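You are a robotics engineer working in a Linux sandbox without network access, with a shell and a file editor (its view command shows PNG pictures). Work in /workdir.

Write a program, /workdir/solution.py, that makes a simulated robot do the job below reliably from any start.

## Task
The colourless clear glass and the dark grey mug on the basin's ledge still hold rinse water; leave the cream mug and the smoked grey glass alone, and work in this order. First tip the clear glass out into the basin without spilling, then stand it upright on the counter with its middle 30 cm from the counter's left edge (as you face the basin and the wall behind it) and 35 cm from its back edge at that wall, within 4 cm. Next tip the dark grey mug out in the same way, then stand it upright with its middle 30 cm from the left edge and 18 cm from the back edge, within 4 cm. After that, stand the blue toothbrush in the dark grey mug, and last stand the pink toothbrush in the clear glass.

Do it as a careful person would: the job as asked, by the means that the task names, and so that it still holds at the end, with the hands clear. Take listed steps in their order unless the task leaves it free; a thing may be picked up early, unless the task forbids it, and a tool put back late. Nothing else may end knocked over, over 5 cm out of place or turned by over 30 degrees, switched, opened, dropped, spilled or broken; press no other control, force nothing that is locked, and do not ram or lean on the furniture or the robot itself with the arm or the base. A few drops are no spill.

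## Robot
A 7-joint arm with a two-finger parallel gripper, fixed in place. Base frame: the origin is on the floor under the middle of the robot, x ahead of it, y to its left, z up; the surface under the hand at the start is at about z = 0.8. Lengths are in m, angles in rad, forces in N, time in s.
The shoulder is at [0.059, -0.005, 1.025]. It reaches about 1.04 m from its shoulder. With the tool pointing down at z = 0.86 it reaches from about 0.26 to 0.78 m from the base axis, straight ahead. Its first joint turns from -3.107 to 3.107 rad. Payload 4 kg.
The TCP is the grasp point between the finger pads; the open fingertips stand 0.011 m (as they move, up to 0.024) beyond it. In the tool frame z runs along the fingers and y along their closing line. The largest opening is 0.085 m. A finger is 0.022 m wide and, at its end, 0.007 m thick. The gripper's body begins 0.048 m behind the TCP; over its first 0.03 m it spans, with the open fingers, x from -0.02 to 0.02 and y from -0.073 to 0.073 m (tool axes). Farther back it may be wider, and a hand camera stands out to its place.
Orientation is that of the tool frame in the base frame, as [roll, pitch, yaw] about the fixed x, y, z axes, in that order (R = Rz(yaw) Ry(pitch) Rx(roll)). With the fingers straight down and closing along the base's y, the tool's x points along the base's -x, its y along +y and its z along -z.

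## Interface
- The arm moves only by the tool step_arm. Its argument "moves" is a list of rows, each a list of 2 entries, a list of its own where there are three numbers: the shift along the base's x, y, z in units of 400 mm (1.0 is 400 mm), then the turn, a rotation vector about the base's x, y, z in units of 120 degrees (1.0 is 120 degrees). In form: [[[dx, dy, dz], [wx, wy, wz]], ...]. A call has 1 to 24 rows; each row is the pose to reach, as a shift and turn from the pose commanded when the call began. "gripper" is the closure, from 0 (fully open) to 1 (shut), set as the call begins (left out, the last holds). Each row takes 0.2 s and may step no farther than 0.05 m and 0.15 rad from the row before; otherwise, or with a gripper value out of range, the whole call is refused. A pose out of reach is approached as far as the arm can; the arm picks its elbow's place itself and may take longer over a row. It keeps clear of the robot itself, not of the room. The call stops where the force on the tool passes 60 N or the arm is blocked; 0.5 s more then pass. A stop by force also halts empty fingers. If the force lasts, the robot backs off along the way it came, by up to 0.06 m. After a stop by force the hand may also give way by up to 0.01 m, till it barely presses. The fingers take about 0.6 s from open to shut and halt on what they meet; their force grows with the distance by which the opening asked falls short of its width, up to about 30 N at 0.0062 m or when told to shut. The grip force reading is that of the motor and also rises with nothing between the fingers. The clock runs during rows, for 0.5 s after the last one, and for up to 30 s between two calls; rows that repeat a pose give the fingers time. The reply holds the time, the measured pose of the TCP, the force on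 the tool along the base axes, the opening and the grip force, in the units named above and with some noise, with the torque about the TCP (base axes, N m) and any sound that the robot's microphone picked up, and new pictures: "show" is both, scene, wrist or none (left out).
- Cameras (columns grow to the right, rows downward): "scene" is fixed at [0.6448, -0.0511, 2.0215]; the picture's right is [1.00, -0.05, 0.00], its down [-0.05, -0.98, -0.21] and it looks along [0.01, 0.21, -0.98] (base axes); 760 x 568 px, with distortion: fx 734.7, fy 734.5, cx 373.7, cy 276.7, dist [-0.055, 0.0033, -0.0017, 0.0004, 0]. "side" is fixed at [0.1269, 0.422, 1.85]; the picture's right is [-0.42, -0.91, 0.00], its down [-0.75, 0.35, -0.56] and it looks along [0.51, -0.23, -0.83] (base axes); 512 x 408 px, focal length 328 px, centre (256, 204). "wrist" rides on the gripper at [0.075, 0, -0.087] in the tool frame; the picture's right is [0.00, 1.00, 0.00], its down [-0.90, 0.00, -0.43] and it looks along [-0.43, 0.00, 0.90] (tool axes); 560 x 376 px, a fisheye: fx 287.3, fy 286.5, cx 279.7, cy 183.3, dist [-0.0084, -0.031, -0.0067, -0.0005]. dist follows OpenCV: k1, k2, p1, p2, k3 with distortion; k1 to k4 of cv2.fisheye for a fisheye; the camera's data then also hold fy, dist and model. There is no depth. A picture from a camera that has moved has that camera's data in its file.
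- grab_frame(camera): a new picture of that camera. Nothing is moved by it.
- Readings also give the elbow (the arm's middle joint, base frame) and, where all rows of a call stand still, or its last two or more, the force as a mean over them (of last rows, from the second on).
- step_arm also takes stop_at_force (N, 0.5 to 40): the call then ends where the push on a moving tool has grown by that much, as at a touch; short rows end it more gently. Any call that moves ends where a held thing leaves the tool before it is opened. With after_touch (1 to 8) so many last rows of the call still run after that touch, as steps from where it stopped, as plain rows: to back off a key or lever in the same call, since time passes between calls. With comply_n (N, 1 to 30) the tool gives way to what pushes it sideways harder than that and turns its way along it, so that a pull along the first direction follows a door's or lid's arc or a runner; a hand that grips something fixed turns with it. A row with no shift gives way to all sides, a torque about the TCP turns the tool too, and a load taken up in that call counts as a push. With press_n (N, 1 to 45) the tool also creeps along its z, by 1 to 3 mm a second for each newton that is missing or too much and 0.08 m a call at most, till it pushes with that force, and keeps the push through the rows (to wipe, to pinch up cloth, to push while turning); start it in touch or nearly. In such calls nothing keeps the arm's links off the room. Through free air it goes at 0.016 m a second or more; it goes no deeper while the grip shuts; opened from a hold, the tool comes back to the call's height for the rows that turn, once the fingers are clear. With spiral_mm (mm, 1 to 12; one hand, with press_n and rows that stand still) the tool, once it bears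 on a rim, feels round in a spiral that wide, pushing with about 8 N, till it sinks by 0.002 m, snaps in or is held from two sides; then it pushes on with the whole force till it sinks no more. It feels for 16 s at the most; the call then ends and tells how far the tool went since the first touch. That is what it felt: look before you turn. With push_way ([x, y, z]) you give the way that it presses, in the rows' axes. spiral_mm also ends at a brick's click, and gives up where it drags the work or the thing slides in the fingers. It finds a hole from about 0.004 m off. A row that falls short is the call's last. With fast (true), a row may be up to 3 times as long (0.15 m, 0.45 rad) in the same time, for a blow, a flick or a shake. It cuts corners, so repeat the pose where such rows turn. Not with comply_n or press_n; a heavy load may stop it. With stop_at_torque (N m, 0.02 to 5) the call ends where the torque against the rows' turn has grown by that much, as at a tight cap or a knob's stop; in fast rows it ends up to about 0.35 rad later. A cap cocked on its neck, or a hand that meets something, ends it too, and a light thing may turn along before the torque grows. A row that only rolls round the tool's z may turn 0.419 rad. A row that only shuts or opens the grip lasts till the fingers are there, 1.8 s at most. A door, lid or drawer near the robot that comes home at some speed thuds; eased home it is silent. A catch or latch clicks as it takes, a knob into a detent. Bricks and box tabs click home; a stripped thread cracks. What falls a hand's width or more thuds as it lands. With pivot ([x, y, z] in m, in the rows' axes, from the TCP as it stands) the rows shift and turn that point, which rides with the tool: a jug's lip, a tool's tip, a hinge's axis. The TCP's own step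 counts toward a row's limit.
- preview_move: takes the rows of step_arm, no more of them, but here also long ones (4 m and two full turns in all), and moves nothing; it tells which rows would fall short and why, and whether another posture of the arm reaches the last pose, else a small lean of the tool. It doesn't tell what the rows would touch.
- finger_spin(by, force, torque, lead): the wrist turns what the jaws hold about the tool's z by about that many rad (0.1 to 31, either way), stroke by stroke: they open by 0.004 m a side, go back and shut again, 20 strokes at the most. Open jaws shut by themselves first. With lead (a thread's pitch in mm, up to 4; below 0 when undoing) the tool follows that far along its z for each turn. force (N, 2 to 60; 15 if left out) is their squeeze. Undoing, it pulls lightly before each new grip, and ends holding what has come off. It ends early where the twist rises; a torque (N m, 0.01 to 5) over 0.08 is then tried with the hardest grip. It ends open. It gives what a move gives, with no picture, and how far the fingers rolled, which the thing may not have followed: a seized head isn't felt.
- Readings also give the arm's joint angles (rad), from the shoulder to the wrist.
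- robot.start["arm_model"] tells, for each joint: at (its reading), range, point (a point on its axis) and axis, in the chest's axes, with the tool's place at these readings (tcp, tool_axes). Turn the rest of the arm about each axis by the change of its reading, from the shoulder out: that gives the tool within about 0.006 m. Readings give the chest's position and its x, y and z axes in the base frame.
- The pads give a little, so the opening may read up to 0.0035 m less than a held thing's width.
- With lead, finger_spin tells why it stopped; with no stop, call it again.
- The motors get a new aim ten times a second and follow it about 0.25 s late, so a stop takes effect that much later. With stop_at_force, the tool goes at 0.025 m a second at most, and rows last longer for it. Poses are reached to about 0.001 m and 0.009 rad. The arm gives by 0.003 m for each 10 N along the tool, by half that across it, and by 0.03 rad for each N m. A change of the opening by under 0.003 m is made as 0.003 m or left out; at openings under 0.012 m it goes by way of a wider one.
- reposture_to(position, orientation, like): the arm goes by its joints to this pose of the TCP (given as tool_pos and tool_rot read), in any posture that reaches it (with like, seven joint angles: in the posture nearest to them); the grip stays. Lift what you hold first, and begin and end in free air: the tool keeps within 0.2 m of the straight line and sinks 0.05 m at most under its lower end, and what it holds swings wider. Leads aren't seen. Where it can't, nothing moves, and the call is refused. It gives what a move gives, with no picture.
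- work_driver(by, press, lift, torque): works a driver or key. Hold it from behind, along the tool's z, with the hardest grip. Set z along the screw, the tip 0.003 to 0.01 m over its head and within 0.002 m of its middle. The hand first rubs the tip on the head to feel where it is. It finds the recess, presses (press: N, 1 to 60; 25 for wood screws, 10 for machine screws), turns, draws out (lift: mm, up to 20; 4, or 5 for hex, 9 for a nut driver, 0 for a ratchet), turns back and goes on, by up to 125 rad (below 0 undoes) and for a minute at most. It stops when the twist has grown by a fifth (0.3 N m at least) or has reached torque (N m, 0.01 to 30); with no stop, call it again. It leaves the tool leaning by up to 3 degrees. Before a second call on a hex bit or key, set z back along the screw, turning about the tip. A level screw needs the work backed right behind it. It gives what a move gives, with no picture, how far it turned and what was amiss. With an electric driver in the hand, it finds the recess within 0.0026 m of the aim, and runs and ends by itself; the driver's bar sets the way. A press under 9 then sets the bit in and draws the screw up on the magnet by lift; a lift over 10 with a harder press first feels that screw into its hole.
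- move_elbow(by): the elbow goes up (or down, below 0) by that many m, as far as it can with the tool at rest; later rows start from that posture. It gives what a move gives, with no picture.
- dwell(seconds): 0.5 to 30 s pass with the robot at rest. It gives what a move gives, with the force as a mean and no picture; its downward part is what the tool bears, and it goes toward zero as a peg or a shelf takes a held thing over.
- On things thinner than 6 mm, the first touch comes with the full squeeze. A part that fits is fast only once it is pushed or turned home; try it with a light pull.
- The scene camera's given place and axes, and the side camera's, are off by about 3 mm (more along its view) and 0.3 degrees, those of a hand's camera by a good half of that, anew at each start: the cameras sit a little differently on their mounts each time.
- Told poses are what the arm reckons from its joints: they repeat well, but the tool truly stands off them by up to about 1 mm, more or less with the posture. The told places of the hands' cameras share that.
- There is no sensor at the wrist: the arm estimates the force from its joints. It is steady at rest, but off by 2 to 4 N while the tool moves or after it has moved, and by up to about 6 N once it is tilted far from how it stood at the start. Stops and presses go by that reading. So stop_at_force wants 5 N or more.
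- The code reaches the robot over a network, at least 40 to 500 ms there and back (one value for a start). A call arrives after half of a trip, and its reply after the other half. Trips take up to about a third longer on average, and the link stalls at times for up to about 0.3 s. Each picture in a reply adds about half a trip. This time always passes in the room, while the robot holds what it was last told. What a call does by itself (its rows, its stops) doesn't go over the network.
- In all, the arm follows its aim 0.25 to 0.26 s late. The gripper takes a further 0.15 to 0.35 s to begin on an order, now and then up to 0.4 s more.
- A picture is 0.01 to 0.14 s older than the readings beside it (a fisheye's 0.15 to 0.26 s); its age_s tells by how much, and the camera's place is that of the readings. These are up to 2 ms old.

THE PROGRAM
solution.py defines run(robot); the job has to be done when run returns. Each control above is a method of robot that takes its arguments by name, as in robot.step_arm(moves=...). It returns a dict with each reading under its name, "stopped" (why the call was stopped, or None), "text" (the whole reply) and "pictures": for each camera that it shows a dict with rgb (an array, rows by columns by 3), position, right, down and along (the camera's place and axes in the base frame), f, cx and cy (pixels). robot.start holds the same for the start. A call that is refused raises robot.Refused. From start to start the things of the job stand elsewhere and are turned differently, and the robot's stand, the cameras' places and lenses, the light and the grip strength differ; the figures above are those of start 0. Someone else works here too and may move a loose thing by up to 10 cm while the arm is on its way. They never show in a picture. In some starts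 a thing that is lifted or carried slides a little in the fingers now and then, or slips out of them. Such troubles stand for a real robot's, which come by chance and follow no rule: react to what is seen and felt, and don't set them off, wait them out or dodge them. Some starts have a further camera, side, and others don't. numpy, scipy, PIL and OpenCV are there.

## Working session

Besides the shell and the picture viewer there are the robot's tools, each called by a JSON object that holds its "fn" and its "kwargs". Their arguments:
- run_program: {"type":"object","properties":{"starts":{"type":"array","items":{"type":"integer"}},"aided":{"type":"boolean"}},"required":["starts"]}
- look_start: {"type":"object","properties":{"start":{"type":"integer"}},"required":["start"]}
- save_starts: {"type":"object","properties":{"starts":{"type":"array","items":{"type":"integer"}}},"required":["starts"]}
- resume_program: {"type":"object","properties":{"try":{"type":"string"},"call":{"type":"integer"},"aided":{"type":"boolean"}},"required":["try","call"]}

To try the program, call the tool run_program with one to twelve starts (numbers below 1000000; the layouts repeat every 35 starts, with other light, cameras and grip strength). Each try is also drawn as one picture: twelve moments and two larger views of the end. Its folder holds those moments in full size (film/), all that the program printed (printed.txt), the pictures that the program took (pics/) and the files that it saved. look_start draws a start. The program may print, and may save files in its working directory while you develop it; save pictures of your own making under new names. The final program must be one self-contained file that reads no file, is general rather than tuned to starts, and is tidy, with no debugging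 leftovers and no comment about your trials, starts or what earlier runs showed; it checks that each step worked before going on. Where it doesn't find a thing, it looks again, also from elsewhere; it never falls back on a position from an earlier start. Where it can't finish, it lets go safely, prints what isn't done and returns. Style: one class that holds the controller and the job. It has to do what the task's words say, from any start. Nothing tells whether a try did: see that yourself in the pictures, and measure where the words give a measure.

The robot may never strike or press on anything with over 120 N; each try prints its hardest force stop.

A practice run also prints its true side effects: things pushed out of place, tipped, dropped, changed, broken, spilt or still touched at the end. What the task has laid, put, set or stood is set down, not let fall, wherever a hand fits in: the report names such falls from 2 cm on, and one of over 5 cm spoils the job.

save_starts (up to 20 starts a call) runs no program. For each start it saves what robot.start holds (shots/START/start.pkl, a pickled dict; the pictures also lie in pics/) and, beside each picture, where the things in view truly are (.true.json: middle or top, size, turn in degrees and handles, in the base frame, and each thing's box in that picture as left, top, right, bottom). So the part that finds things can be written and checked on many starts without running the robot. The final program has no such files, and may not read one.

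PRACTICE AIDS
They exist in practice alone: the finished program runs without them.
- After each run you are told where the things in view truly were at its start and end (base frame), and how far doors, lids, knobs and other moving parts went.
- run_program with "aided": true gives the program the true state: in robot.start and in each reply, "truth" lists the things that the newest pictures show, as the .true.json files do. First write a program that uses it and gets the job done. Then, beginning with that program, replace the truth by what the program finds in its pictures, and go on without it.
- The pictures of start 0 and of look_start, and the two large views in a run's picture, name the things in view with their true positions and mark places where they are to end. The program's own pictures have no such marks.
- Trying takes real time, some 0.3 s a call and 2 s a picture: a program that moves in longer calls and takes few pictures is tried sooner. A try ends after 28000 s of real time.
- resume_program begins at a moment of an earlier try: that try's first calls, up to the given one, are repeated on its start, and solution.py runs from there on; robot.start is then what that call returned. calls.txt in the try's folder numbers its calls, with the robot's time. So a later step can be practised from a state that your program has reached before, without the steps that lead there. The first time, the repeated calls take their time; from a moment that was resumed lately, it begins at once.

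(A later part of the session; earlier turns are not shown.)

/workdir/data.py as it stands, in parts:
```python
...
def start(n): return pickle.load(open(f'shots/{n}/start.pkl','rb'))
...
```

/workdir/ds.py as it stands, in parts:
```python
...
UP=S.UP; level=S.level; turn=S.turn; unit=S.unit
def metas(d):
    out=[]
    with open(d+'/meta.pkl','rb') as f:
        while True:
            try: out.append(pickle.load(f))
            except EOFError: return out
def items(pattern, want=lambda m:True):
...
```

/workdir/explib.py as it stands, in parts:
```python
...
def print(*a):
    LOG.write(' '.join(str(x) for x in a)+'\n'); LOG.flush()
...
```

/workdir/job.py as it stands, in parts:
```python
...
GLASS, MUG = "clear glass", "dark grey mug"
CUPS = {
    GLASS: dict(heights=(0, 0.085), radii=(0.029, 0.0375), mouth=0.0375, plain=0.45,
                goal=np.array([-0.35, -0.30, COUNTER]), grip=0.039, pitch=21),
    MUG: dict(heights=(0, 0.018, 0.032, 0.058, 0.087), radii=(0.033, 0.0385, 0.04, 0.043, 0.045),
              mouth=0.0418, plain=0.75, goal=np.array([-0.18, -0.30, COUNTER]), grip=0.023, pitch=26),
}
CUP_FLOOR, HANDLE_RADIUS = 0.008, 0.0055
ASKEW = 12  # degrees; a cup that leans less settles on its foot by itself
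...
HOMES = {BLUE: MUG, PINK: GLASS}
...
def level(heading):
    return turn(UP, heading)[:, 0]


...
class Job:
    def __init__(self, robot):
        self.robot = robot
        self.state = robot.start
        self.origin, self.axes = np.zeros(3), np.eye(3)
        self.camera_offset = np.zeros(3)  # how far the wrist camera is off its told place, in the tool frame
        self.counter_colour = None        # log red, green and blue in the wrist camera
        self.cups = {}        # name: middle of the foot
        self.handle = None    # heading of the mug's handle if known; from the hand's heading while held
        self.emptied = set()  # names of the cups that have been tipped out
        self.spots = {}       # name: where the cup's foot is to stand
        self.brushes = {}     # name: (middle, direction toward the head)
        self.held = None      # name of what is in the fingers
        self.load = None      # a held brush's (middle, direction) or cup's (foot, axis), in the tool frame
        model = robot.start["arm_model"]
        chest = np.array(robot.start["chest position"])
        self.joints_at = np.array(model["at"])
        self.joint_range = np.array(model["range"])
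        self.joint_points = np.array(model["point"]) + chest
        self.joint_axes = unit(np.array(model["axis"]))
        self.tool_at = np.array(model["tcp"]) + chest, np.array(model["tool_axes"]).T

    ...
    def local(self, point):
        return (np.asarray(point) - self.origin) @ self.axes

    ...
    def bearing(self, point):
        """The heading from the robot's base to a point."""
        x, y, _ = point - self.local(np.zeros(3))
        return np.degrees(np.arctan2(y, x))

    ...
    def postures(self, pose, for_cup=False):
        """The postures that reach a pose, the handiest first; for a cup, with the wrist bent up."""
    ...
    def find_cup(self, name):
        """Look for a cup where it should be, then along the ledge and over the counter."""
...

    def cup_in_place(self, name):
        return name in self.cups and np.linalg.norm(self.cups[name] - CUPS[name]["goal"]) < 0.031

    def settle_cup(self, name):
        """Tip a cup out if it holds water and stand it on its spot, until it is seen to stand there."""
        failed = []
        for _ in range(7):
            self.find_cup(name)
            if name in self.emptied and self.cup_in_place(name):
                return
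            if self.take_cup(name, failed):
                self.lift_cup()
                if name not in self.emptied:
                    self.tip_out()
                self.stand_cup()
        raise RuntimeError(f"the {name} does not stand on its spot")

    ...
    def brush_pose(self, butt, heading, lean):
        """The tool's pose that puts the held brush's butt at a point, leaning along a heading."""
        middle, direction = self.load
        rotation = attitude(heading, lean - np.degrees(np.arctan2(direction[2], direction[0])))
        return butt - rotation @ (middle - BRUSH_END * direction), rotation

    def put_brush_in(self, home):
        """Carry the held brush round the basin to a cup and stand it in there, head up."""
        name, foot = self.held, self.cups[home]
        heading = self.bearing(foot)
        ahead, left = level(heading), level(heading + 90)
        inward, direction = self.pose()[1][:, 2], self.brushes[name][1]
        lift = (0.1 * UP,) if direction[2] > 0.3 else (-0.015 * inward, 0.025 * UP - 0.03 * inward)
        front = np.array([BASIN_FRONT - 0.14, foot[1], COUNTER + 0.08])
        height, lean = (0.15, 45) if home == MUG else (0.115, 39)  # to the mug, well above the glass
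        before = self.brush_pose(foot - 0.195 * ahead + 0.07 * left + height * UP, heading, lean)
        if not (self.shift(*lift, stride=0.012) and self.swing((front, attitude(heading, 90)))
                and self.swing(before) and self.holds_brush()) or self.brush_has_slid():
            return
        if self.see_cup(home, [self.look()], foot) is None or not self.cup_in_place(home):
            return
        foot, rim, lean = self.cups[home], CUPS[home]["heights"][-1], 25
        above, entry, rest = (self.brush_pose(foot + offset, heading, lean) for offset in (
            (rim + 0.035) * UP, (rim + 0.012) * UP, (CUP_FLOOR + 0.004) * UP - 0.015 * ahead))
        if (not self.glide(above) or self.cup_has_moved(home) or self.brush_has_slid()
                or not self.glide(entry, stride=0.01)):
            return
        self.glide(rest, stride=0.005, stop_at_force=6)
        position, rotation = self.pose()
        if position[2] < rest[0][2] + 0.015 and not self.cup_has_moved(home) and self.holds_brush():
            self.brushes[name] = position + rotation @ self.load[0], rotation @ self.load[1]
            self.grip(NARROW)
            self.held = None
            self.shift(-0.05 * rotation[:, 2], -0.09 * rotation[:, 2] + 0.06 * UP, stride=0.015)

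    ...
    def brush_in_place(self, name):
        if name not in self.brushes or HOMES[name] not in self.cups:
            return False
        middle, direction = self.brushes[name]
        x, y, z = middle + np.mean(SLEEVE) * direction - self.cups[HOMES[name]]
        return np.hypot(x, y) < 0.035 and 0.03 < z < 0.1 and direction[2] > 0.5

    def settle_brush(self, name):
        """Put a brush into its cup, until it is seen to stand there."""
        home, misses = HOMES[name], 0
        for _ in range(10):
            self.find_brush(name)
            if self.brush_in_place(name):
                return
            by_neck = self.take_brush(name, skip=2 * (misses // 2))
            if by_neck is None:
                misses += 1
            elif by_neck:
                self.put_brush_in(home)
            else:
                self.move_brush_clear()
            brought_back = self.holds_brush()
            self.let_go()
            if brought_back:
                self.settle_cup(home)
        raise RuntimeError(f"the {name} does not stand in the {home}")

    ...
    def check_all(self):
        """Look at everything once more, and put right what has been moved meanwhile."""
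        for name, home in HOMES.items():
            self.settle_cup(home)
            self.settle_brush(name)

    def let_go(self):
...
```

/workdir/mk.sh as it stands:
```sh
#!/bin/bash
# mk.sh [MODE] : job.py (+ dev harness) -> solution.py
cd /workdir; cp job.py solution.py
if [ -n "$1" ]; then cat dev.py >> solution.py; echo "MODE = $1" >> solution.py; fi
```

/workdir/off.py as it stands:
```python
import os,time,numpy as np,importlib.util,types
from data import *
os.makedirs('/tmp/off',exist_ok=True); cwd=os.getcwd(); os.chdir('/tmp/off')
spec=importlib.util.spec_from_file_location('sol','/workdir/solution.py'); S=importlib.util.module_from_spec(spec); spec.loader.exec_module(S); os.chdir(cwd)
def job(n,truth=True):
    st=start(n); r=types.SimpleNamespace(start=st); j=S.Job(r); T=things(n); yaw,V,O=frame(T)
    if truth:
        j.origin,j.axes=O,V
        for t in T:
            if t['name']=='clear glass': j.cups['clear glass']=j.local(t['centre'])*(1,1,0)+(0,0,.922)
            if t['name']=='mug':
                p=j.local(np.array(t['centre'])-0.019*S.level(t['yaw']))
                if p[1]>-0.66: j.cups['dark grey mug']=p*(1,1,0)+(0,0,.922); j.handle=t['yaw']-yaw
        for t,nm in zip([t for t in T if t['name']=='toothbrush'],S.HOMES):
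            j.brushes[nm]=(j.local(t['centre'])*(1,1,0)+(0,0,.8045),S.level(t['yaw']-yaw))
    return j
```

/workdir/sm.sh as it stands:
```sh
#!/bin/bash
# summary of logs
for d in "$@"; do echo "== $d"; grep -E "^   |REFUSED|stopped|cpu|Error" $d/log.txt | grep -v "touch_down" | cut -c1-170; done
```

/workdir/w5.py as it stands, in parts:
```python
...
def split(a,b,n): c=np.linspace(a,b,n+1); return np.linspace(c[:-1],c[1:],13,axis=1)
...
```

```bash
cd /workdir && cp job.py job_ctx6.py; ls runs/018_start11; ./sm.sh runs/018_* | grep -v "HELD\|MOVED\|HANDLE\|VANITY\|cpu" | grep -v "err [0-3] | fits [01]\.[6-9]\|err [0-3] | fits 1\.\|BRUSH.*2 \[" | cut -c1-170
```

```text
calls.txt
film
film.png
log.txt
meta.pkl
pics
printed.txt
solution.py
== runs/018_start11
   BRUSH blue 2 NONE [0.0, 0.0]
   CUP glass find_cup 2 [-0.067 -0.507  0.922] err 2 | fits 0.56@2 0.43@15 0.35@22 rival 0.37
   CUP glass take_cup 1 [-0.067 -0.509  0.922] err 1 | fits 0.58@1 0.34@17 0.27@46 
   LOAD mug [28.5 24.   6.3] 0.76 lean 0 true centre [22.  4. 21.] tilt 0
   LOAD mug [30. 20.  7.] 0.60 lean 0 true centre [ 24. -14.  24.] tilt 5
== runs/018_start19
   CUP glass find_cup 2 [-0.066 -0.509  0.922] err 1 | fits 0.59@1 0.38@15 0.26@18 rival 0.36
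   CUP glass take_cup 1 [-0.064 -0.51   0.922] err 1 | fits 0.58@1 0.35@8 0.32@37 
   LOAD mug [26.5 24.4  5. ] 0.79 lean 0 true centre [23.  1. 20.] tilt 0
   LOAD mug [27.  25.4  5.3] 0.78 lean 0 true centre [ 19. -14.  21.] tilt 0
170 ['put_brush_in', 'swing'] reposture_to REFUSED it found no way there; nothing moved
== runs/018_start20
   CUP glass take_cup 1 [-0.062 -0.512  0.922] err 2 | fits 0.56@2 0.40@10 0.36@37 
   LOAD mug [ 0.8 29.7  6.5] 1.01 lean 25 true centre [29. -1.  2.] tilt 25
   LOAD mug [29.5 28.  13.9] 0.74 lean 4 true centre [ 24. -20.  18.] tilt 0
179 ['put_brush_in', 'swing'] reposture_to REFUSED it found no way there; nothing moved
== runs/018_start21
   LOAD mug [27.4 22.3  9.3] 0.69 lean 0 true centre [25.  2. 21.] tilt 5
   LOAD mug [21.4 20.8  5. ] 0.66 lean 0 true centre [ 23. -14.  22.] tilt 6
   BRUSH blue 2 NONE [0.0, 0.0]
192 ['put_brush_in', 'swing'] reposture_to REFUSED it found no way there; nothing moved
   CUP glass put_brush_in 1 [-0.368 -0.298  0.8  ] err 4 | fits 0.78@4 0.43@117 0.34@23 
== runs/018_start22
   LOAD mug [19.9 34.   7. ] 0.65 lean 1 true centre [25.  2.  8.] tilt 8
   LOAD mug [29.5 33.7 10.4] 0.69 lean 0 true centre [ 22. -14.  10.] tilt 3
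== runs/018_start23
   BRUSH blue 2 NONE [0.0, 0.0]
   CUP glass take_cup 1 [-0.062 -0.509  0.922] err 2 | fits 0.55@2 0.39@59 0.36@24 
   LOAD mug [27.7 23.7  4.7] 0.77 lean 0 true centre [22.  3. 20.] tilt 0
   LOAD mug [28.9 24.3  6.1] 0.74 lean 0 true centre [ 20. -11.  21.] tilt 0
179 ['put_brush_in', 'swing'] reposture_to REFUSED it found no way there; nothing moved
== runs/018_start24
   CUP glass find_cup 2 [-0.039 -0.472  0.922] err 2 | fits 0.57@2 0.44@6 0.21@32 rival 0.27
   CUP mug find_cup 2 [-0.071 -0.598  0.922] err 4 | fits 1.06@4 0.48@8 0.39@13 
   LOAD mug [20.2 19.7  5.3] 0.64 lean 0 true centre [27.  2. 24.] tilt 4
   LOAD mug [22.2 20.5  5.5] 0.69 lean 0 true centre [ 22. -16.  24.] tilt 4
171 ['put_brush_in', 'swing'] reposture_to REFUSED it found no way there; nothing moved
== runs/018_start26
5 ['locate_vanity', 'look_at', 'swing'] reposture_to REFUSED it found no way there; nothing moved
12 ['find_brush', 'look_at', 'swing'] reposture_to REFUSED it found no way there; nothing moved
19 ['find_brush', 'look_at', 'swing'] reposture_to REFUSED it found no way there; nothing moved
   CUP glass find_cup 2 [-0.065 -0.508  0.922] err 1 | fits 0.56@1 0.36@16 0.35@12 rival 0.36
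   CUP glass take_cup 1 [-0.063 -0.51   0.922] err 1 | fits 0.57@1 0.37@8 0.35@38 
   LOAD mug [27.6 18.5  7.5] 0.69 lean 0 true centre [26.  0. 25.] tilt 2
   LOAD mug [28.5 18.5  8. ] 0.73 lean 1 true centre [ 21. -16.  26.] tilt 1
132 put_brush_in/swing t233 [-0.554 -0.315  0.88 ] F [ 1  0 -1] w0.0 q [ 0.6  0.5 -0.   1.7  0.   0.9 -0.1] ez1.39 ['stopped: the held thing left the tool; the commanded 
149 put_brush_in/swing t256 [-0.555 -0.319  0.881] F [ 1  0 -1] w0.0 q [ 0.6  0.5 -0.   1.7  0.   0.9 -0. ] ez1.39 ['stopped: the held thing left the tool; the commanded 
208 ['put_brush_in', 'swing'] reposture_to REFUSED it found no way there; nothing moved
== runs/018_start27
   CUP glass find_cup 2 [-0.042 -0.461  0.922] err 2 | fits 0.57@2 0.39@11 0.26@59 rival 0.29
   CUP glass take_cup 1 [-0.043 -0.461  0.922] err 2 | fits 0.56@2 0.37@78 0.30@111 
   LOAD mug [27.  24.3  5. ] 0.77 lean 0 true centre [23.  1. 20.] tilt 0
   LOAD mug [27.5 24.3  5. ] 0.73 lean 0 true centre [ 19. -13.  20.] tilt 0
187 ['put_brush_in', 'swing'] reposture_to REFUSED it found no way there; nothing moved
== runs/018_start29
   CUP glass find_cup 2 [-0.065 -0.509  0.922] err 1 | fits 0.56@1 0.35@15 0.27@26 rival 0.34
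   CUP glass take_cup 1 [-0.064 -0.51   0.922] err 1 | fits 0.53@1 0.35@20 0.35@37 
   LOAD mug [24.3 20.3 -2.4] 0.71 lean 0 true centre [22.  1. 21.] tilt 1
   LOAD mug [26.  22.5  3.5] 0.81 lean 0 true centre [ 18. -14.  21.] tilt 0
169 ['put_brush_in', 'swing'] reposture_to REFUSED it found no way there; nothing moved
== runs/018_start32
   BRUSH pink 2 NONE [0.58, 0.79]
   CUP glass find_cup 2 [-0.063 -0.508  0.922] err 0 | fits 0.56@0 0.37@12 0.29@18 rival 0.39
   CUP glass take_cup 1 [-0.061 -0.51   0.922] err 2 | fits 0.49@2 0.38@121 0.37@67 
   LOAD mug [20.5 18.3  5.8] 0.62 lean 0 true centre [28.  1. 23.] tilt 7
   LOAD mug [19.6 17.7  4.7] 0.68 lean 0 true centre [ 21. -16.  23.] tilt 7
230 put_brush_in/shift/glide t424 [-0.667 -0.23   0.881] F [ 0  0 -2] w0.0 q [ 0.8  0.5 -0.1  1.8  0.   0.9  2.5] ez1.40 ['stopped in row 6: the held thing left the tool;
249 ['put_brush_in', 'swing'] reposture_to REFUSED it found no way there; nothing moved
== runs/018_start34
   BRUSH pink 2 NONE [0.52, 0.78]
   CUP glass find_cup 2 [-0.066 -0.509  0.922] err 2 | fits 0.52@2 0.39@18 0.27@17 rival 0.34
   CUP glass take_cup 1 [-0.064 -0.51   0.922] err 3 | fits 0.54@3 0.37@39 0.31@24 
   CUP glass take_cup 1 [-0.065 -0.51   0.922] err 2 | fits 0.58@2 0.35@18 0.34@17 
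   LOAD mug [26.6 24.   5.2] 0.77 lean 0 true centre [22.  3. 20.] tilt 0
   LOAD mug [26.9 24.3  4.2] 0.81 lean 0 true centre [ 20. -12.  21.] tilt 0
   CUP glass put_brush_in 1 [-0.367 -0.297  0.8  ] err 4 | fits 0.74@4 0.40@117 0.33@114 
```

```bash
cd /workdir && cat > fin.py <<'EOF'
# fin.py GLOB : end places from the last truth of aided runs
import sys
from ds import *
for d in sorted(glob.glob(sys.argv[1])):
    n=int(d.split('start')[1]); j=job(n%35); g=m=None
    for me in metas(d):
        for t in me['truth']:
            if t['name']=='clear glass': g=t
            if t['name']=='mug' and t['size'][0]<0.129: m=t
    G=j.local(g['centre'])[:2]-(-.35,-.3); Mm=j.local(m['centre'])[:2]-(-.18,-.3); A=j.local(np.array(m['centre'])-.019*level(m['yaw']))[:2]-(-.18,-.3)
    print(d,'glass',(G*1000).round(),'mug axis',(A*1000).round(),'middle',(Mm*1000).round(),'%.0f'%(1000*np.linalg.norm(Mm)))
EOF
python3 fin.py 'runs/018_*'; cat start0/pics/000_scene.json | head -40
```

```text
runs/018_start11 glass [-13.  -9.] mug axis [11. 11.] middle [28.  3.] 28
runs/018_start19 glass [-5.  2.] mug axis [3. 1.] middle [ 18. -10.] 21
runs/018_start20 glass [-5. -6.] mug axis [2. 8.] middle [17. -4.] 17
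runs/018_start21 glass [-19.   1.] mug axis [2. 2.] middle [18. -8.] 20
runs/018_start22 glass [-6. -9.] mug axis [ 0. 13.] middle [16.  3.] 16
runs/018_start23 glass [-20.   0.] mug axis [1. 1.] middle [18. -8.] 20
runs/018_start24 glass [-4. -4.] mug axis [0. 7.] middle [15. -5.] 16
runs/018_start26 glass [-2. -6.] mug axis [3. 5.] middle [18. -6.] 19
runs/018_start27 glass [-2. -5.] mug axis [4. 7.] middle [20. -4.] 20
runs/018_start29 glass [-2. -5.] mug axis [2. 8.] middle [18. -3.] 18
runs/018_start32 glass [-5. -6.] mug axis [-2.  7.] middle [13. -5.] 14
runs/018_start34 glass [-17.   2.] mug axis [4. 1.] middle [21. -8.] 22
{"position": [0.6448, -0.0511, 2.0215], "right": [0.9987, -0.0502, 0.0], "down": [-0.0491, -0.9764, -0.2105], "along": [0.0106, 0.2102, -0.9776], "f": 734.7, "cx": 373.7, "cy": 276.7, "fy": 734.5, "dist": [-0.055, 0.0033, -0.0017, 0.0004, 0], "model": "radial", "age_s": 0.103}
```

View /workdir/runs/018_start11/film.png

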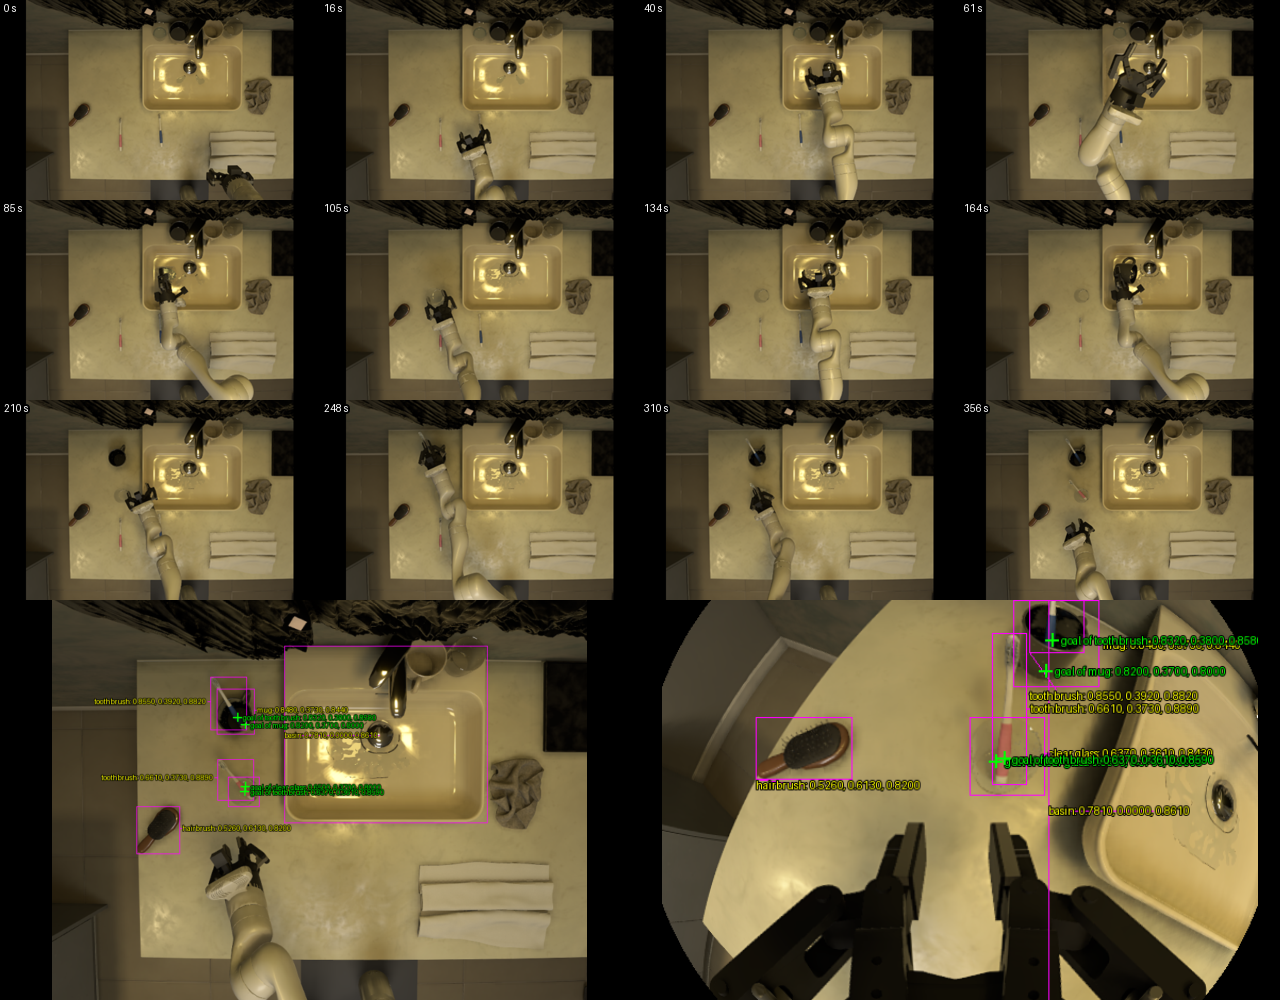

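```bash
cd /workdir && cat > w42.py <<'EOF'
from ds import *
for n in (0,11,15,10,16,23):
    j=job(n); print(n,j.joint_points[0],j.joint_points[1],j.joint_axes[0])
    j.held=S.PINK; j.load=(np.array([-.032,0,.015]),np.array([1.,0,0]))
    for foot in (np.array([-.36,-.3,.8]),np.array([-.18,-.3,.8])):
      h=j.bearing(foot); a,l=level(h),level(h+90)
      for hh,lean in ((.115,39),(.15,45)):
        b=foot-.195*a+.052*l+hh*UP
        x,y,_=b-j.local(j.joint_points[0])
        P=j.postures(j.brush_pose(b,j.bearing(b),lean)); Q=j.postures(j.brush_pose(b,np.degrees(np.arctan2(y,x)),lean))
        print('  ',foot[0],hh,P[0].round(2) if P else None,Q[0].round(2) if Q else None)
EOF
python3 w42.py
```

```text
0 [0.06   0.     0.8963] [ 0.0593 -0.0053  1.0247] [0. 0. 1.]
   -0.36 0.115 [ 0.93  0.18  0.31  2.17 -0.16 -0.09  0.08] [ 0.61  0.18 -0.01  2.16  0.01 -0.1  -0.  ]
   -0.36 0.15 [ 0.69  0.17  0.04  1.98  0.26  0.22 -0.32] [ 0.62  0.17 -0.01  1.98 -0.    0.21  0.01]
   -0.18 0.115 [ 0.55  0.5   0.08  1.67  0.08  0.09 -0.13] [ 0.48  0.5  -0.01  1.67  0.01  0.08 -0.  ]
   -0.18 0.15 [ 0.54  0.51  0.07  1.47 -0.01  0.38 -0.04] [ 0.48  0.51 -0.    1.47 -0.    0.38  0.  ]
11 [ 0.0602 -0.0001  0.8965] [ 0.0613 -0.0054  1.0249] [0. 0. 1.]
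   -0.36 0.115 [ 0.97  0.24  0.29  2.1  -0.06 -0.07 -0.03] [ 0.68  0.24 -0.01  2.09  0.01 -0.08 -0.01]
   -0.36 0.15 [ 0.89  0.22  0.21  1.91  0.05  0.23 -0.13] [ 0.68  0.22 -0.01  1.91  0.    0.23  0.  ]
   -0.18 0.115 [ 0.6   0.54  0.07  1.6   0.08  0.12 -0.14] [ 0.53  0.54 -0.01  1.59  0.01  0.12 -0.  ]
   -0.18 0.15 [ 0.6   0.55  0.07  1.39 -0.01  0.42 -0.05] [ 0.54  0.55 -0.    1.39 -0.    0.42  0.  ]
15 [0.06   0.0001 0.8962] [0.0651 0.0018 1.0246] [0. 0. 1.]
   -0.36 0.115 [ 0.22  0.11  0.06  2.26 -0.09 -0.12  0.07] [ 0.14  0.11 -0.01  2.26  0.02 -0.12 -0.02]
   -0.36 0.15 [ 0.16  0.09  0.    2.07  0.08  0.2  -0.09] [ 0.14  0.09 -0.    2.07 -0.01  0.2   0.02]
   -0.18 0.115 [ 0.12  0.47  0.02  1.72  0.02  0.06 -0.03] [ 0.1   0.47 -0.01  1.72  0.    0.06  0.  ]
   -0.18 0.15 [ 0.11  0.47  0.    1.52  0.01  0.36 -0.02] [ 0.11  0.47 -0.    1.52 -0.    0.36  0.01]
10 [0.0599 0.0001 0.8964] [ 0.0595 -0.0053  1.0248] [0. 0. 1.]
   -0.36 0.115 [-0.04  0.12 -0.02  2.25  0.03 -0.12 -0.03] [-0.03  0.12 -0.01  2.25  0.02 -0.12 -0.02]
   -0.36 0.15 [-0.02  0.1  -0.    2.06 -0.02  0.2   0.03] [-0.02  0.1  -0.    2.06 -0.02  0.2   0.02]
   -0.18 0.115 [-0.03  0.47 -0.01  1.71 -0.01  0.07  0.01] [-0.02  0.47 -0.01  1.71  0.    0.07  0.  ]
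   -0.18 0.15 [-0.02  0.48 -0.01  1.51 -0.    0.36  0.01] [-0.02  0.48 -0.    1.51 -0.    0.36  0.  ]
16 [0.06   0.0001 0.8965] [ 0.055  -0.0018  1.0249] [0. 0. 1.]
   -0.36 0.115 [-1.4   0.3  -0.38  2.03  0.01 -0.05  0.13] [-1.06  0.27 -0.01  2.05  0.   -0.06 -0.  ]
   -0.36 0.15 [-1.3   0.27 -0.27  1.85 -0.05  0.25  0.16] [-1.05  0.25  0.01  1.86 -0.02  0.24  0.02]
   -0.18 0.115 [-1.25  0.6  -0.11  1.49 -0.16  0.17  0.26] [-1.15  0.59  0.    1.5  -0.03  0.16  0.03]
   -0.18 0.15 [-1.24  0.62 -0.12  1.27  0.    0.47  0.1 ] [-1.15  0.61  0.01  1.28 -0.01  0.46  0.01]
23 [0.0598 0.0001 0.8964] [ 0.0595 -0.0053  1.0248] [0. 0. 1.]
   -0.36 0.115 [ 0.93  0.18  0.31  2.17 -0.16 -0.09  0.08] [ 0.62  0.18 -0.01  2.16  0.01 -0.1  -0.  ]
   -0.36 0.15 [ 0.69  0.17  0.04  1.98  0.26  0.22 -0.32] [ 0.62  0.17 -0.01  1.98 -0.    0.21  0.01]
   -0.18 0.115 [ 0.55  0.5   0.08  1.67  0.08  0.09 -0.13] [ 0.48  0.5  -0.01  1.67  0.01  0.08 -0.01]
   -0.18 0.15 [ 0.54  0.51  0.07  1.47 -0.01  0.38 -0.04] [ 0.48  0.51 -0.    1.46  0.    0.38  0.  ]
```

```bash
cd /workdir && grep -h "CUP glass put_brush_in" runs/018_*/log.txt | cut -c1-120; python3 - <<'EOF'
s=open('job.py').read()
def rep(a,b):
    global s
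    assert s.count(a)==1,(s.count(a),a); s=s.replace(a,b)
rep('''        """The heading from the robot's base to a point."""
        x, y, _ = point - self.local(np.zeros(3))
''','''        """The heading from the arm's first joint to a point."""
        x, y, _ = point - self.local(self.joint_points[0])
''')
rep('''        height, lean = (0.15, 45) if home == MUG else (0.115, 39)  # to the mug, well above the glass
        before = self.brush_pose(foot - 0.195 * ahead + 0.07 * left + height * UP, heading, lean)
''','''        butt = foot - 0.195 * ahead + 0.052 * left + 0.15 * UP  # clear of the glass even if the brush slides
        before = self.brush_pose(butt, self.bearing(butt), 45)
''')
rep('''    def cup_in_place(self, name):
        return name in self.cups and np.linalg.norm(self.cups[name] - CUPS[name]["goal"]) < 0.031
''','''    def cup_in_place(self, name):
        """Whether a cup's middle is at its goal; the mug's both with and without its handle."""
        offsets = [self.cups[name] - CUPS[name]["goal"]]
        if name == MUG and self.handle is not None:
            offsets.append(offsets[0] + HANDLE_REACH / 2 * level(self.handle))
        return np.linalg.norm(offsets, axis=1).max() < 0.034
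''')
rep('CUP_FLOOR, HANDLE_RADIUS = 0.008, 0.0055','CUP_FLOOR, HANDLE_RADIUS, HANDLE_REACH = 0.008, 0.0055, 0.038')
rep('''        for _ in range(7):
            self.find_cup(name)
            if name in self.emptied and self.cup_in_place(name):
                return
''','''        for _ in range(7):
            self.find_cup(name)
            if name in self.emptied and self.cup_in_place(name):
                return
            self.checked = False
''')
rep('''            if self.brush_in_place(name):
                return
''','''            if self.brush_in_place(name):
                return
            self.checked = False
''')
rep('''        """Look at everything once more, and put right what has been moved meanwhile."""
        for name, home in HOMES.items():
            self.settle_cup(home)
            self.settle_brush(name)
''','''        """Look at everything and put right what has been moved, until nothing needs a touch."""
        for _ in range(4):
            self.checked = True
            for name, home in HOMES.items():
                self.settle_cup(home)
                self.settle_brush(name)
            if self.checked:
                return
        raise RuntimeError("the things do not stay in place")
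''')
rep('''        model = robot.start["arm_model"]
''','''        self.checked = False  # whether nothing has been touched since the last check began
        model = robot.start["arm_model"]
''')
open('job.py','w').write(s)
EOF
grep -n "self.handle" job.py; ./mk.sh Real
```

```text
   CUP glass put_brush_in 1 [-0.365 -0.308  0.8  ] err 3 | fits 0.77@3 0.51@10 0.40@119 
   CUP glass put_brush_in 1 [-0.355 -0.298  0.8  ] err 2 | fits 0.63@2 0.42@105 0.42@105 
   CUP glass put_brush_in 1 [-0.354 -0.306  0.8  ] err 1 | fits 0.69@1 0.41@106 0.38@37 
   CUP glass put_brush_in 1 [-0.368 -0.298  0.8  ] err 4 | fits 0.78@4 0.43@117 0.34@23 
   CUP glass put_brush_in 1 [-0.356 -0.31   0.8  ] err 1 | fits 0.74@1 0.43@105 0.36@103 
   CUP glass put_brush_in 1 [-0.368 -0.298  0.8  ] err 3 | fits 0.79@3 0.42@116 0.35@111 
   CUP glass put_brush_in 1 [-0.352 -0.304  0.8  ] err 1 | fits 0.81@1 0.44@101 0.39@102 
   CUP glass put_brush_in 1 [-0.35  -0.306  0.8  ] err 2 | fits 0.73@2 0.41@105 0.40@104 
   CUP glass put_brush_in 1 [-0.356 -0.305  0.8  ] err 3 | fits 0.66@3 0.51@4 0.44@106 
   CUP glass put_brush_in 1 [-0.353 -0.305  0.8  ] err 1 | fits 0.67@1 0.40@106 0.37@104 
   CUP glass put_brush_in 1 [-0.353 -0.305  0.8  ] err 1 | fits 0.65@1 0.42@101 0.39@100 
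   CUP glass put_brush_in 1 [-0.367 -0.297  0.8  ] err 4 | fits 0.74@4 0.40@117 0.33@114 
135:        self.handle = None    # heading of the mug's handle if known; from the hand's heading while held
267:        if MUG in self.cups and self.held != MUG and self.handle is not None:
269:                          for point in self.handle_line(self.cups[MUG], self.handle, np.linspace(-1.7, 1.7, 12))]
681:        lines = np.array([self.handle_line(self.cups[MUG], heading, pieces(-1.45, 1.45, 5))
689:            self.handle = headings[scores.argmax()]
880:                        self.handle = 0 if self.handle is None else self.handle - heading
956:            self.handle += heading
962:        if name == MUG and self.handle is not None:
963:            offsets.append(offsets[0] + HANDLE_REACH / 2 * level(self.handle))
```

{"fn": "run_program", "kwargs": {"starts": [51,45,50,66,71,73,76,52,53,60,68,48], "aided": true}}

```text
start 51: the program ran to its end; ended at 517 s after 250 calls; force stops 0; side effects: none; picture: runs/019_start51/film.png
truly, at the start (base frame, m): clear glass middle [0.207, -0.956, 0.965], turned 82.0 degrees; basin middle [0.0, -0.781, 0.861], turned -180.0 degrees; left counter top top [0.41, -0.73, 0.8], turned -180.0 degrees; mug middle [0.056, -0.926, 0.966], turned 175.0 degrees; toothbrush middle [0.174, -0.49, 0.808], turned 149.0 degrees; toothbrush middle [0.445, -0.404, 0.808], turned 116.0 degrees
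truly, at the end (base frame, m): clear glass middle [0.36, -0.635, 0.843], turned 97.0 degrees; basin middle [0.0, -0.781, 0.861], turned -180.0 degrees; left counter top top [0.41, -0.73, 0.8], turned -180.0 degrees; mug middle [0.363, -0.825, 0.844], turned -172.0 degrees; toothbrush middle [0.389, -0.848, 0.882], turned -68.0 degrees; toothbrush middle [0.375, -0.658, 0.889], turned -64.0 degrees; hairbrush middle [0.613, -0.526, 0.82], turned -132.0 degrees; top left vanity drawer middle [0.46, -0.4, 0.678], slid to 0.0 (shut 0.0, open 0.465)
truly, parts that move: pop-up plug slides from 0 (shut) to 11 (open) mm: -0 at the start, -0 to -0 on the way, -0 at the end; top left vanity drawer slides from 0 (shut) to 465 (open) mm: 0 at the start, 0 to 0 on the way, 0 at the end; tap lever turns from 0 (shut) to 24 (open) degrees: -0 at the start, -0 to -0 on the way, -0 at the end; tap heat collar turns from -45 (shut) to 45 (open) degrees: -33 at the start, -33 to -33 on the way, -33 at the end
The job is done.

start 45: the program ran to its end; ended at 386 s after 232 calls; force stops 0; side effects: none; picture: runs/019_start45/film.png
truly, at the start (base frame, m): clear glass middle [0.989, -0.247, 0.965], turned 116.0 degrees; basin middle [0.831, -0.45, 0.861], turned -90.0 degrees; left counter top top [0.78, -0.04, 0.8], turned -90.0 degrees; mug middle [0.997, -0.387, 0.966], turned -40.0 degrees; toothbrush middle [0.481, -0.187, 0.808], turned -166.0 degrees; toothbrush middle [0.424, 0.001, 0.808], turned 43.0 degrees
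truly, at the end (base frame, m): clear glass middle [0.697, -0.078, 0.843], turned 125.0 degrees; basin middle [0.831, -0.45, 0.861], turned -90.0 degrees; left counter top top [0.78, -0.04, 0.8], turned -90.0 degrees; mug middle [0.88, -0.095, 0.844], turned -51.0 degrees; toothbrush middle [0.896, -0.082, 0.882], turned -8.0 degrees; toothbrush middle [0.724, -0.079, 0.889], turned -7.0 degrees; hairbrush middle [0.576, 0.163, 0.82], turned -42.0 degrees
truly, parts that move: tap lever turns from 0 (shut) to 24 (open) degrees: -0 at the start, -0 to -0 on the way, -0 at the end; tap heat collar turns from -45 (shut) to 45 (open) degrees: -33 at the start, -33 to -33 on the way, -33 at the end; pop-up plug slides from 0 (shut) to 11 (open) mm: -0 at the start, -0 to -0 on the way, -0 at the end
The job is done.

start 50: the program ran to its end; ended at 911 s after 565 calls; force stops 0; side effects: clear glass tipped; picture: runs/019_start50/film.png
truly, at the start (base frame, m): clear glass middle [0.988, -0.141, 0.965], turned -80.0 degrees; basin middle [0.831, -0.35, 0.861], turned -90.0 degrees; left counter top top [0.78, 0.06, 0.8], turned -90.0 degrees; mug middle [0.997, -0.287, 0.966], turned -40.0 degrees; toothbrush middle [0.576, -0.077, 0.808], turned -168.0 degrees; toothbrush middle [0.408, -0.083, 0.808], turned 87.0 degrees
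truly, at the end (base frame, m): clear glass middle [0.656, 0.092, 0.834], turned -123.0 degrees; basin middle [0.831, -0.35, 0.861], turned -90.0 degrees; left counter top top [0.78, 0.06, 0.8], turned -90.0 degrees; mug middle [0.885, 0.007, 0.844], turned -43.0 degrees; toothbrush middle [0.899, 0.024, 0.882], turned 2.0 degrees; toothbrush middle [0.41, 0.111, 0.808], turned 17.0 degrees; tap lever middle [0.965, -0.333, 1.103], turned to -0.0 degrees (shut 0.0, open 24.0); tap heat collar middle [1.0, -0.355, 1.082], turned to -33.0 degrees (shut -45.0, open 45.0); mug middle [0.979, -0.424, 0.966], turned 164.0 degrees; pop-up plug middle [0.84, -0.35, 0.839], slid to -0.0 (shut 0.0, open 0.011); smoked glass middle [1.004, -0.525, 0.966], turned -90.0 degrees
truly, parts that move: pop-up plug slides from 0 (shut) to 11 (open) mm: -0 at the start, -0 to -0 on the way, -0 at the end; tap lever turns from 0 (shut) to 24 (open) degrees: -0 at the start, -0 to -0 on the way, -0 at the end; tap heat collar turns from -45 (shut) to 45 (open) degrees: -33 at the start, -33 to -33 on the way, -33 at the end
Trouble: the clear glass is not to be seen
Trouble: the clear glass is not to be seen
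Trouble: the clear glass is not to be seen
Not done: stand the pink toothbrush in the clear glass; check that everything is still in place

start 66: the program ran to its end; ended at 376 s after 229 calls; force stops 0; side effects: none; picture: runs/019_start66/film.png
truly, at the start (base frame, m): clear glass middle [0.991, -0.137, 0.965], turned -154.0 degrees; basin middle [0.831, -0.35, 0.861], turned -90.0 degrees; left counter top top [0.78, 0.06, 0.8], turned -90.0 degrees; mug middle [0.997, -0.287, 0.966], turned -40.0 degrees; toothbrush middle [0.529, -0.068, 0.808], turned 96.0 degrees; toothbrush middle [0.466, 0.068, 0.808], turned -179.0 degrees
truly, at the end (base frame, m): clear glass middle [0.697, 0.022, 0.843], turned -146.0 degrees; basin middle [0.831, -0.35, 0.861], turned -90.0 degrees; left counter top top [0.78, 0.06, 0.8], turned -90.0 degrees; mug middle [0.878, 0.009, 0.844], turned -44.0 degrees; toothbrush middle [0.892, 0.026, 0.882], turned 3.0 degrees; toothbrush middle [0.724, 0.025, 0.889], turned 0.0 degrees; hairbrush middle [0.576, 0.263, 0.82], turned -42.0 degrees
truly, parts that move: tap lever turns from 0 (shut) to 24 (open) degrees: -0 at the start, -0 to -0 on the way, -0 at the end; tap heat collar turns from -45 (shut) to 45 (open) degrees: -33 at the start, -33 to -33 on the way, -33 at the end; pop-up plug slides from 0 (shut) to 11 (open) mm: -0 at the start, -0 to -0 on the way, -0 at the end
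The job is done.

start 71: the program ran to its end; ended at 411 s after 244 calls; force stops 0; side effects: none; picture: runs/019_start71/film.png
truly, at the start (base frame, m): clear glass middle [0.937, 0.063, 0.965], turned -90.0 degrees; basin middle [0.781, -0.1, 0.861], turned -90.0 degrees; left counter top top [0.73, 0.31, 0.8], turned -90.0 degrees; mug middle [0.947, -0.037, 0.966], turned -40.0 degrees; toothbrush middle [0.603, 0.21, 0.808], turned 179.0 degrees; toothbrush middle [0.402, 0.191, 0.808], turned -23.0 degrees
truly, at the end (base frame, m): clear glass middle [0.65, 0.264, 0.843], turned -35.0 degrees; basin middle [0.781, -0.1, 0.861], turned -90.0 degrees; left counter top top [0.73, 0.31, 0.8], turned -90.0 degrees; mug middle [0.839, 0.266, 0.844], turned -34.0 degrees; toothbrush middle [0.849, 0.285, 0.882], turned 20.0 degrees; toothbrush middle [0.674, 0.275, 0.889], turned 26.0 degrees; hairbrush middle [0.526, 0.513, 0.82], turned -42.0 degrees
truly, parts that move: tap lever turns from 0 (shut) to 24 (open) degrees: -0 at the start, -0 to -0 on the way, -0 at the end; tap heat collar turns from -45 (shut) to 45 (open) degrees: -33 at the start, -33 to -33 on the way, -33 at the end; pop-up plug slides from 0 (shut) to 11 (open) mm: -0 at the start, -0 to -0 on the way, -0 at the end
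The job is done.

start 73: the program ran to its end; ended at 378 s after 246 calls; force stops 0; side effects: none; picture: runs/019_start73/film.png
truly, at the start (base frame, m): clear glass middle [0.922, 0.149, 0.965], turned -177.0 degrees; basin middle [0.781, -0.05, 0.861], turned -90.0 degrees; left counter top top [0.73, 0.36, 0.8], turned -90.0 degrees; mug middle [0.947, 0.013, 0.966], turned -40.0 degrees; toothbrush middle [0.624, 0.227, 0.808], turned 18.0 degrees; toothbrush middle [0.431, 0.259, 0.808], turned 70.0 degrees
truly, at the end (base frame, m): clear glass middle [0.641, 0.307, 0.843], turned -159.0 degrees; basin middle [0.781, -0.05, 0.861], turned -90.0 degrees; left counter top top [0.73, 0.36, 0.8], turned -90.0 degrees; mug middle [0.837, 0.323, 0.844], turned -30.0 degrees; toothbrush middle [0.846, 0.341, 0.882], turned 25.0 degrees; toothbrush middle [0.665, 0.319, 0.889], turned 30.0 degrees; hairbrush middle [0.526, 0.563, 0.82], turned -42.0 degrees
truly, parts that move: tap lever turns from 0 (shut) to 24 (open) degrees: -0 at the start, -0 to -0 on the way, -0 at the end; pop-up plug slides from 0 (shut) to 11 (open) mm: -0 at the start, -0 to -0 on the way, -0 at the end; tap heat collar turns from -45 (shut) to 45 (open) degrees: -33 at the start, -33 to -33 on the way, -33 at the end
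The job is done.

start 76: the program ran to its end; ended at 374 s after 236 calls; force stops 0; side effects: none; picture: runs/019_start76/film.png
truly, at the start (base frame, m): clear glass middle [0.937, 0.063, 0.965], turned -90.0 degrees; basin middle [0.781, -0.1, 0.861], turned -90.0 degrees; left counter top top [0.73, 0.31, 0.8], turned -90.0 degrees; mug middle [0.947, -0.037, 0.966], turned -40.0 degrees; toothbrush middle [0.559, 0.173, 0.808], turned 1.0 degrees; toothbrush middle [0.398, 0.325, 0.808], turned -3.0 degrees
truly, at the end (base frame, m): clear glass middle [0.637, 0.271, 0.843], turned -20.0 degrees; basin middle [0.781, -0.1, 0.861], turned -90.0 degrees; left counter top top [0.73, 0.31, 0.8], turned -90.0 degrees; mug middle [0.829, 0.259, 0.844], turned -37.0 degrees; toothbrush middle [0.84, 0.278, 0.882], turned 19.0 degrees; toothbrush middle [0.661, 0.284, 0.889], turned 26.0 degrees; hairbrush middle [0.526, 0.513, 0.82], turned -42.0 degrees
truly, parts that move: tap lever turns from 0 (shut) to 24 (open) degrees: -0 at the start, -0 to -0 on the way, -0 at the end; pop-up plug slides from 0 (shut) to 11 (open) mm: -0 at the start, -0 to -0 on the way, -0 at the end; tap heat collar turns from -45 (shut) to 45 (open) degrees: -33 at the start, -33 to -33 on the way, -33 at the end
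The job is done.

start 52: the program ran to its end; ended at 433 s after 264 calls; force stops 0; side effects: none; picture: runs/019_start52/film.png
truly, at the start (base frame, m): clear glass middle [0.942, 0.091, 0.965], turned 178.0 degrees; basin middle [0.781, -0.1, 0.861], turned -90.0 degrees; left counter top top [0.73, 0.31, 0.8], turned -90.0 degrees; mug middle [0.947, -0.037, 0.966], turned -40.0 degrees; toothbrush middle [0.617, 0.167, 0.808], turned 173.0 degrees; toothbrush middle [0.403, 0.349, 0.808], turned 4.0 degrees
truly, at the end (base frame, m): clear glass middle [0.649, 0.263, 0.843], turned -164.0 degrees; basin middle [0.781, -0.1, 0.861], turned -90.0 degrees; left counter top top [0.73, 0.31, 0.8], turned -90.0 degrees; mug middle [0.839, 0.265, 0.844], turned -34.0 degrees; toothbrush middle [0.85, 0.283, 0.883], turned 30.0 degrees; toothbrush middle [0.674, 0.273, 0.889], turned 25.0 degrees; hairbrush middle [0.526, 0.513, 0.82], turned -42.0 degrees
truly, parts that move: tap lever turns from 0 (shut) to 24 (open) degrees: -0 at the start, -0 to -0 on the way, -0 at the end; pop-up plug slides from 0 (shut) to 11 (open) mm: -0 at the start, -0 to -0 on the way, -0 at the end; tap heat collar turns from -45 (shut) to 45 (open) degrees: -33 at the start, -33 to -33 on the way, -33 at the end
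The job is done.

start 53: the program ran to its end; ended at 450 s after 236 calls; force stops 0; side effects: none; picture: runs/019_start53/film.png
truly, at the start (base frame, m): clear glass middle [0.937, 0.063, 0.965], turned -90.0 degrees; basin middle [0.781, -0.1, 0.861], turned -90.0 degrees; left counter top top [0.73, 0.31, 0.8], turned -90.0 degrees; mug middle [0.947, -0.037, 0.966], turned -40.0 degrees; toothbrush middle [0.488, 0.11, 0.808], turned -10.0 degrees; toothbrush middle [0.399, 0.275, 0.808], turned 105.0 degrees
truly, at the end (base frame, m): clear glass middle [0.642, 0.27, 0.843], turned -21.0 degrees; basin middle [0.781, -0.1, 0.861], turned -90.0 degrees; left counter top top [0.73, 0.31, 0.8], turned -90.0 degrees; mug middle [0.835, 0.257, 0.844], turned -39.0 degrees; toothbrush middle [0.847, 0.275, 0.882], turned 19.0 degrees; toothbrush middle [0.666, 0.282, 0.889], turned 24.0 degrees; hairbrush middle [0.526, 0.513, 0.82], turned -42.0 degrees
truly, parts that move: tap lever turns from 0 (shut) to 24 (open) degrees: -0 at the start, -0 to -0 on the way, -0 at the end; tap heat collar turns from -45 (shut) to 45 (open) degrees: -33 at the start, -33 to -33 on the way, -33 at the end; pop-up plug slides from 0 (shut) to 11 (open) mm: -0 at the start, -0 to -0 on the way, -0 at the end
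The job is done.

start 60: the program ran to its end; ended at 535 s after 269 calls; force stops 0; side effects: none; picture: runs/019_start60/film.png
truly, at the start (base frame, m): clear glass middle [0.937, 0.063, 0.965], turned -90.0 degrees; basin middle [0.781, -0.1, 0.861], turned -90.0 degrees; left counter top top [0.73, 0.31, 0.8], turned -90.0 degrees; mug middle [0.947, -0.037, 0.966], turned -40.0 degrees; toothbrush middle [0.538, 0.099, 0.808], turned -108.0 degrees; toothbrush middle [0.414, 0.241, 0.808], turned -91.0 degrees
truly, at the end (base frame, m): clear glass middle [0.646, 0.262, 0.843], turned -30.0 degrees; basin middle [0.781, -0.1, 0.861], turned -90.0 degrees; left counter top top [0.73, 0.31, 0.8], turned -90.0 degrees; mug middle [0.837, 0.263, 0.844], turned -38.0 degrees; toothbrush middle [0.849, 0.279, 0.882], turned 20.0 degrees; toothbrush middle [0.672, 0.272, 0.889], turned 24.0 degrees; hairbrush middle [0.526, 0.513, 0.82], turned -42.0 degrees
truly, parts that move: tap lever turns from 0 (shut) to 24 (open) degrees: -0 at the start, -0 to -0 on the way, -0 at the end; pop-up plug slides from 0 (shut) to 11 (open) mm: -0 at the start, -0 to -0 on the way, -0 at the end; tap heat collar turns from -45 (shut) to 45 (open) degrees: -33 at the start, -33 to -33 on the way, -33 at the end
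The job is done.

start 68: the program ran to its end; ended at 413 s after 241 calls; force stops 0; side effects: none; picture: runs/019_start68/film.png
truly, at the start (base frame, m): clear glass middle [0.937, 0.063, 0.965], turned -90.0 degrees; basin middle [0.781, -0.1, 0.861], turned -90.0 degrees; left counter top top [0.73, 0.31, 0.8], turned -90.0 degrees; mug middle [0.947, -0.037, 0.966], turned -40.0 degrees; toothbrush middle [0.492, 0.108, 0.808], turned 8.0 degrees; toothbrush middle [0.389, 0.269, 0.808], turned 26.0 degrees
truly, at the end (base frame, m): clear glass middle [0.646, 0.263, 0.843], turned -30.0 degrees; basin middle [0.781, -0.1, 0.861], turned -90.0 degrees; left counter top top [0.73, 0.31, 0.8], turned -90.0 degrees; mug middle [0.837, 0.265, 0.844], turned -38.0 degrees; toothbrush middle [0.848, 0.284, 0.882], turned 20.0 degrees; toothbrush middle [0.671, 0.272, 0.889], turned 22.0 degrees; hairbrush middle [0.526, 0.513, 0.82], turned -42.0 degrees; top left vanity drawer middle [0.4, 0.36, 0.678], slid to 0.0 (shut 0.0, open 0.465)
truly, parts that move: tap lever turns from 0 (shut) to 24 (open) degrees: -0 at the start, -0 to -0 on the way, -0 at the end; top left vanity drawer slides from 0 (shut) to 465 (open) mm: 0 at the start, 0 to 0 on the way, 0 at the end; pop-up plug slides from 0 (shut) to 11 (open) mm: -0 at the start, -0 to -0 on the way, -0 at the end; tap heat collar turns from -45 (shut) to 45 (open) degrees: -33 at the start, -33 to -33 on the way, -33 at the end
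The job is done.

start 48: the program ran to its end; ended at 404 s after 219 calls; force stops 0; side effects: none; picture: runs/019_start48/film.png
truly, at the start (base frame, m): clear glass middle [0.96, 0.108, 0.965], turned -96.0 degrees; basin middle [0.781, -0.1, 0.861], turned -90.0 degrees; left counter top top [0.73, 0.31, 0.8], turned -90.0 degrees; mug middle [0.947, -0.037, 0.966], turned -40.0 degrees; toothbrush middle [0.497, 0.167, 0.808], turned 5.0 degrees; toothbrush middle [0.402, 0.257, 0.808], turned -144.0 degrees
truly, at the end (base frame, m): clear glass middle [0.646, 0.266, 0.843], turned -80.0 degrees; basin middle [0.781, -0.1, 0.861], turned -90.0 degrees; left counter top top [0.73, 0.31, 0.8], turned -90.0 degrees; mug middle [0.836, 0.267, 0.844], turned -34.0 degrees; toothbrush middle [0.847, 0.284, 0.882], turned 21.0 degrees; toothbrush middle [0.671, 0.276, 0.889], turned 25.0 degrees; hairbrush middle [0.526, 0.513, 0.82], turned -42.0 degrees
truly, parts that move: tap lever turns from 0 (shut) to 24 (open) degrees: -0 at the start, -0 to -0 on the way, -0 at the end; tap heat collar turns from -45 (shut) to 45 (open) degrees: -33 at the start, -33 to -33 on the way, -33 at the end; pop-up plug slides from 0 (shut) to 11 (open) mm: -0 at the start, -0 to -0 on the way, -0 at the end
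The job is done.
```

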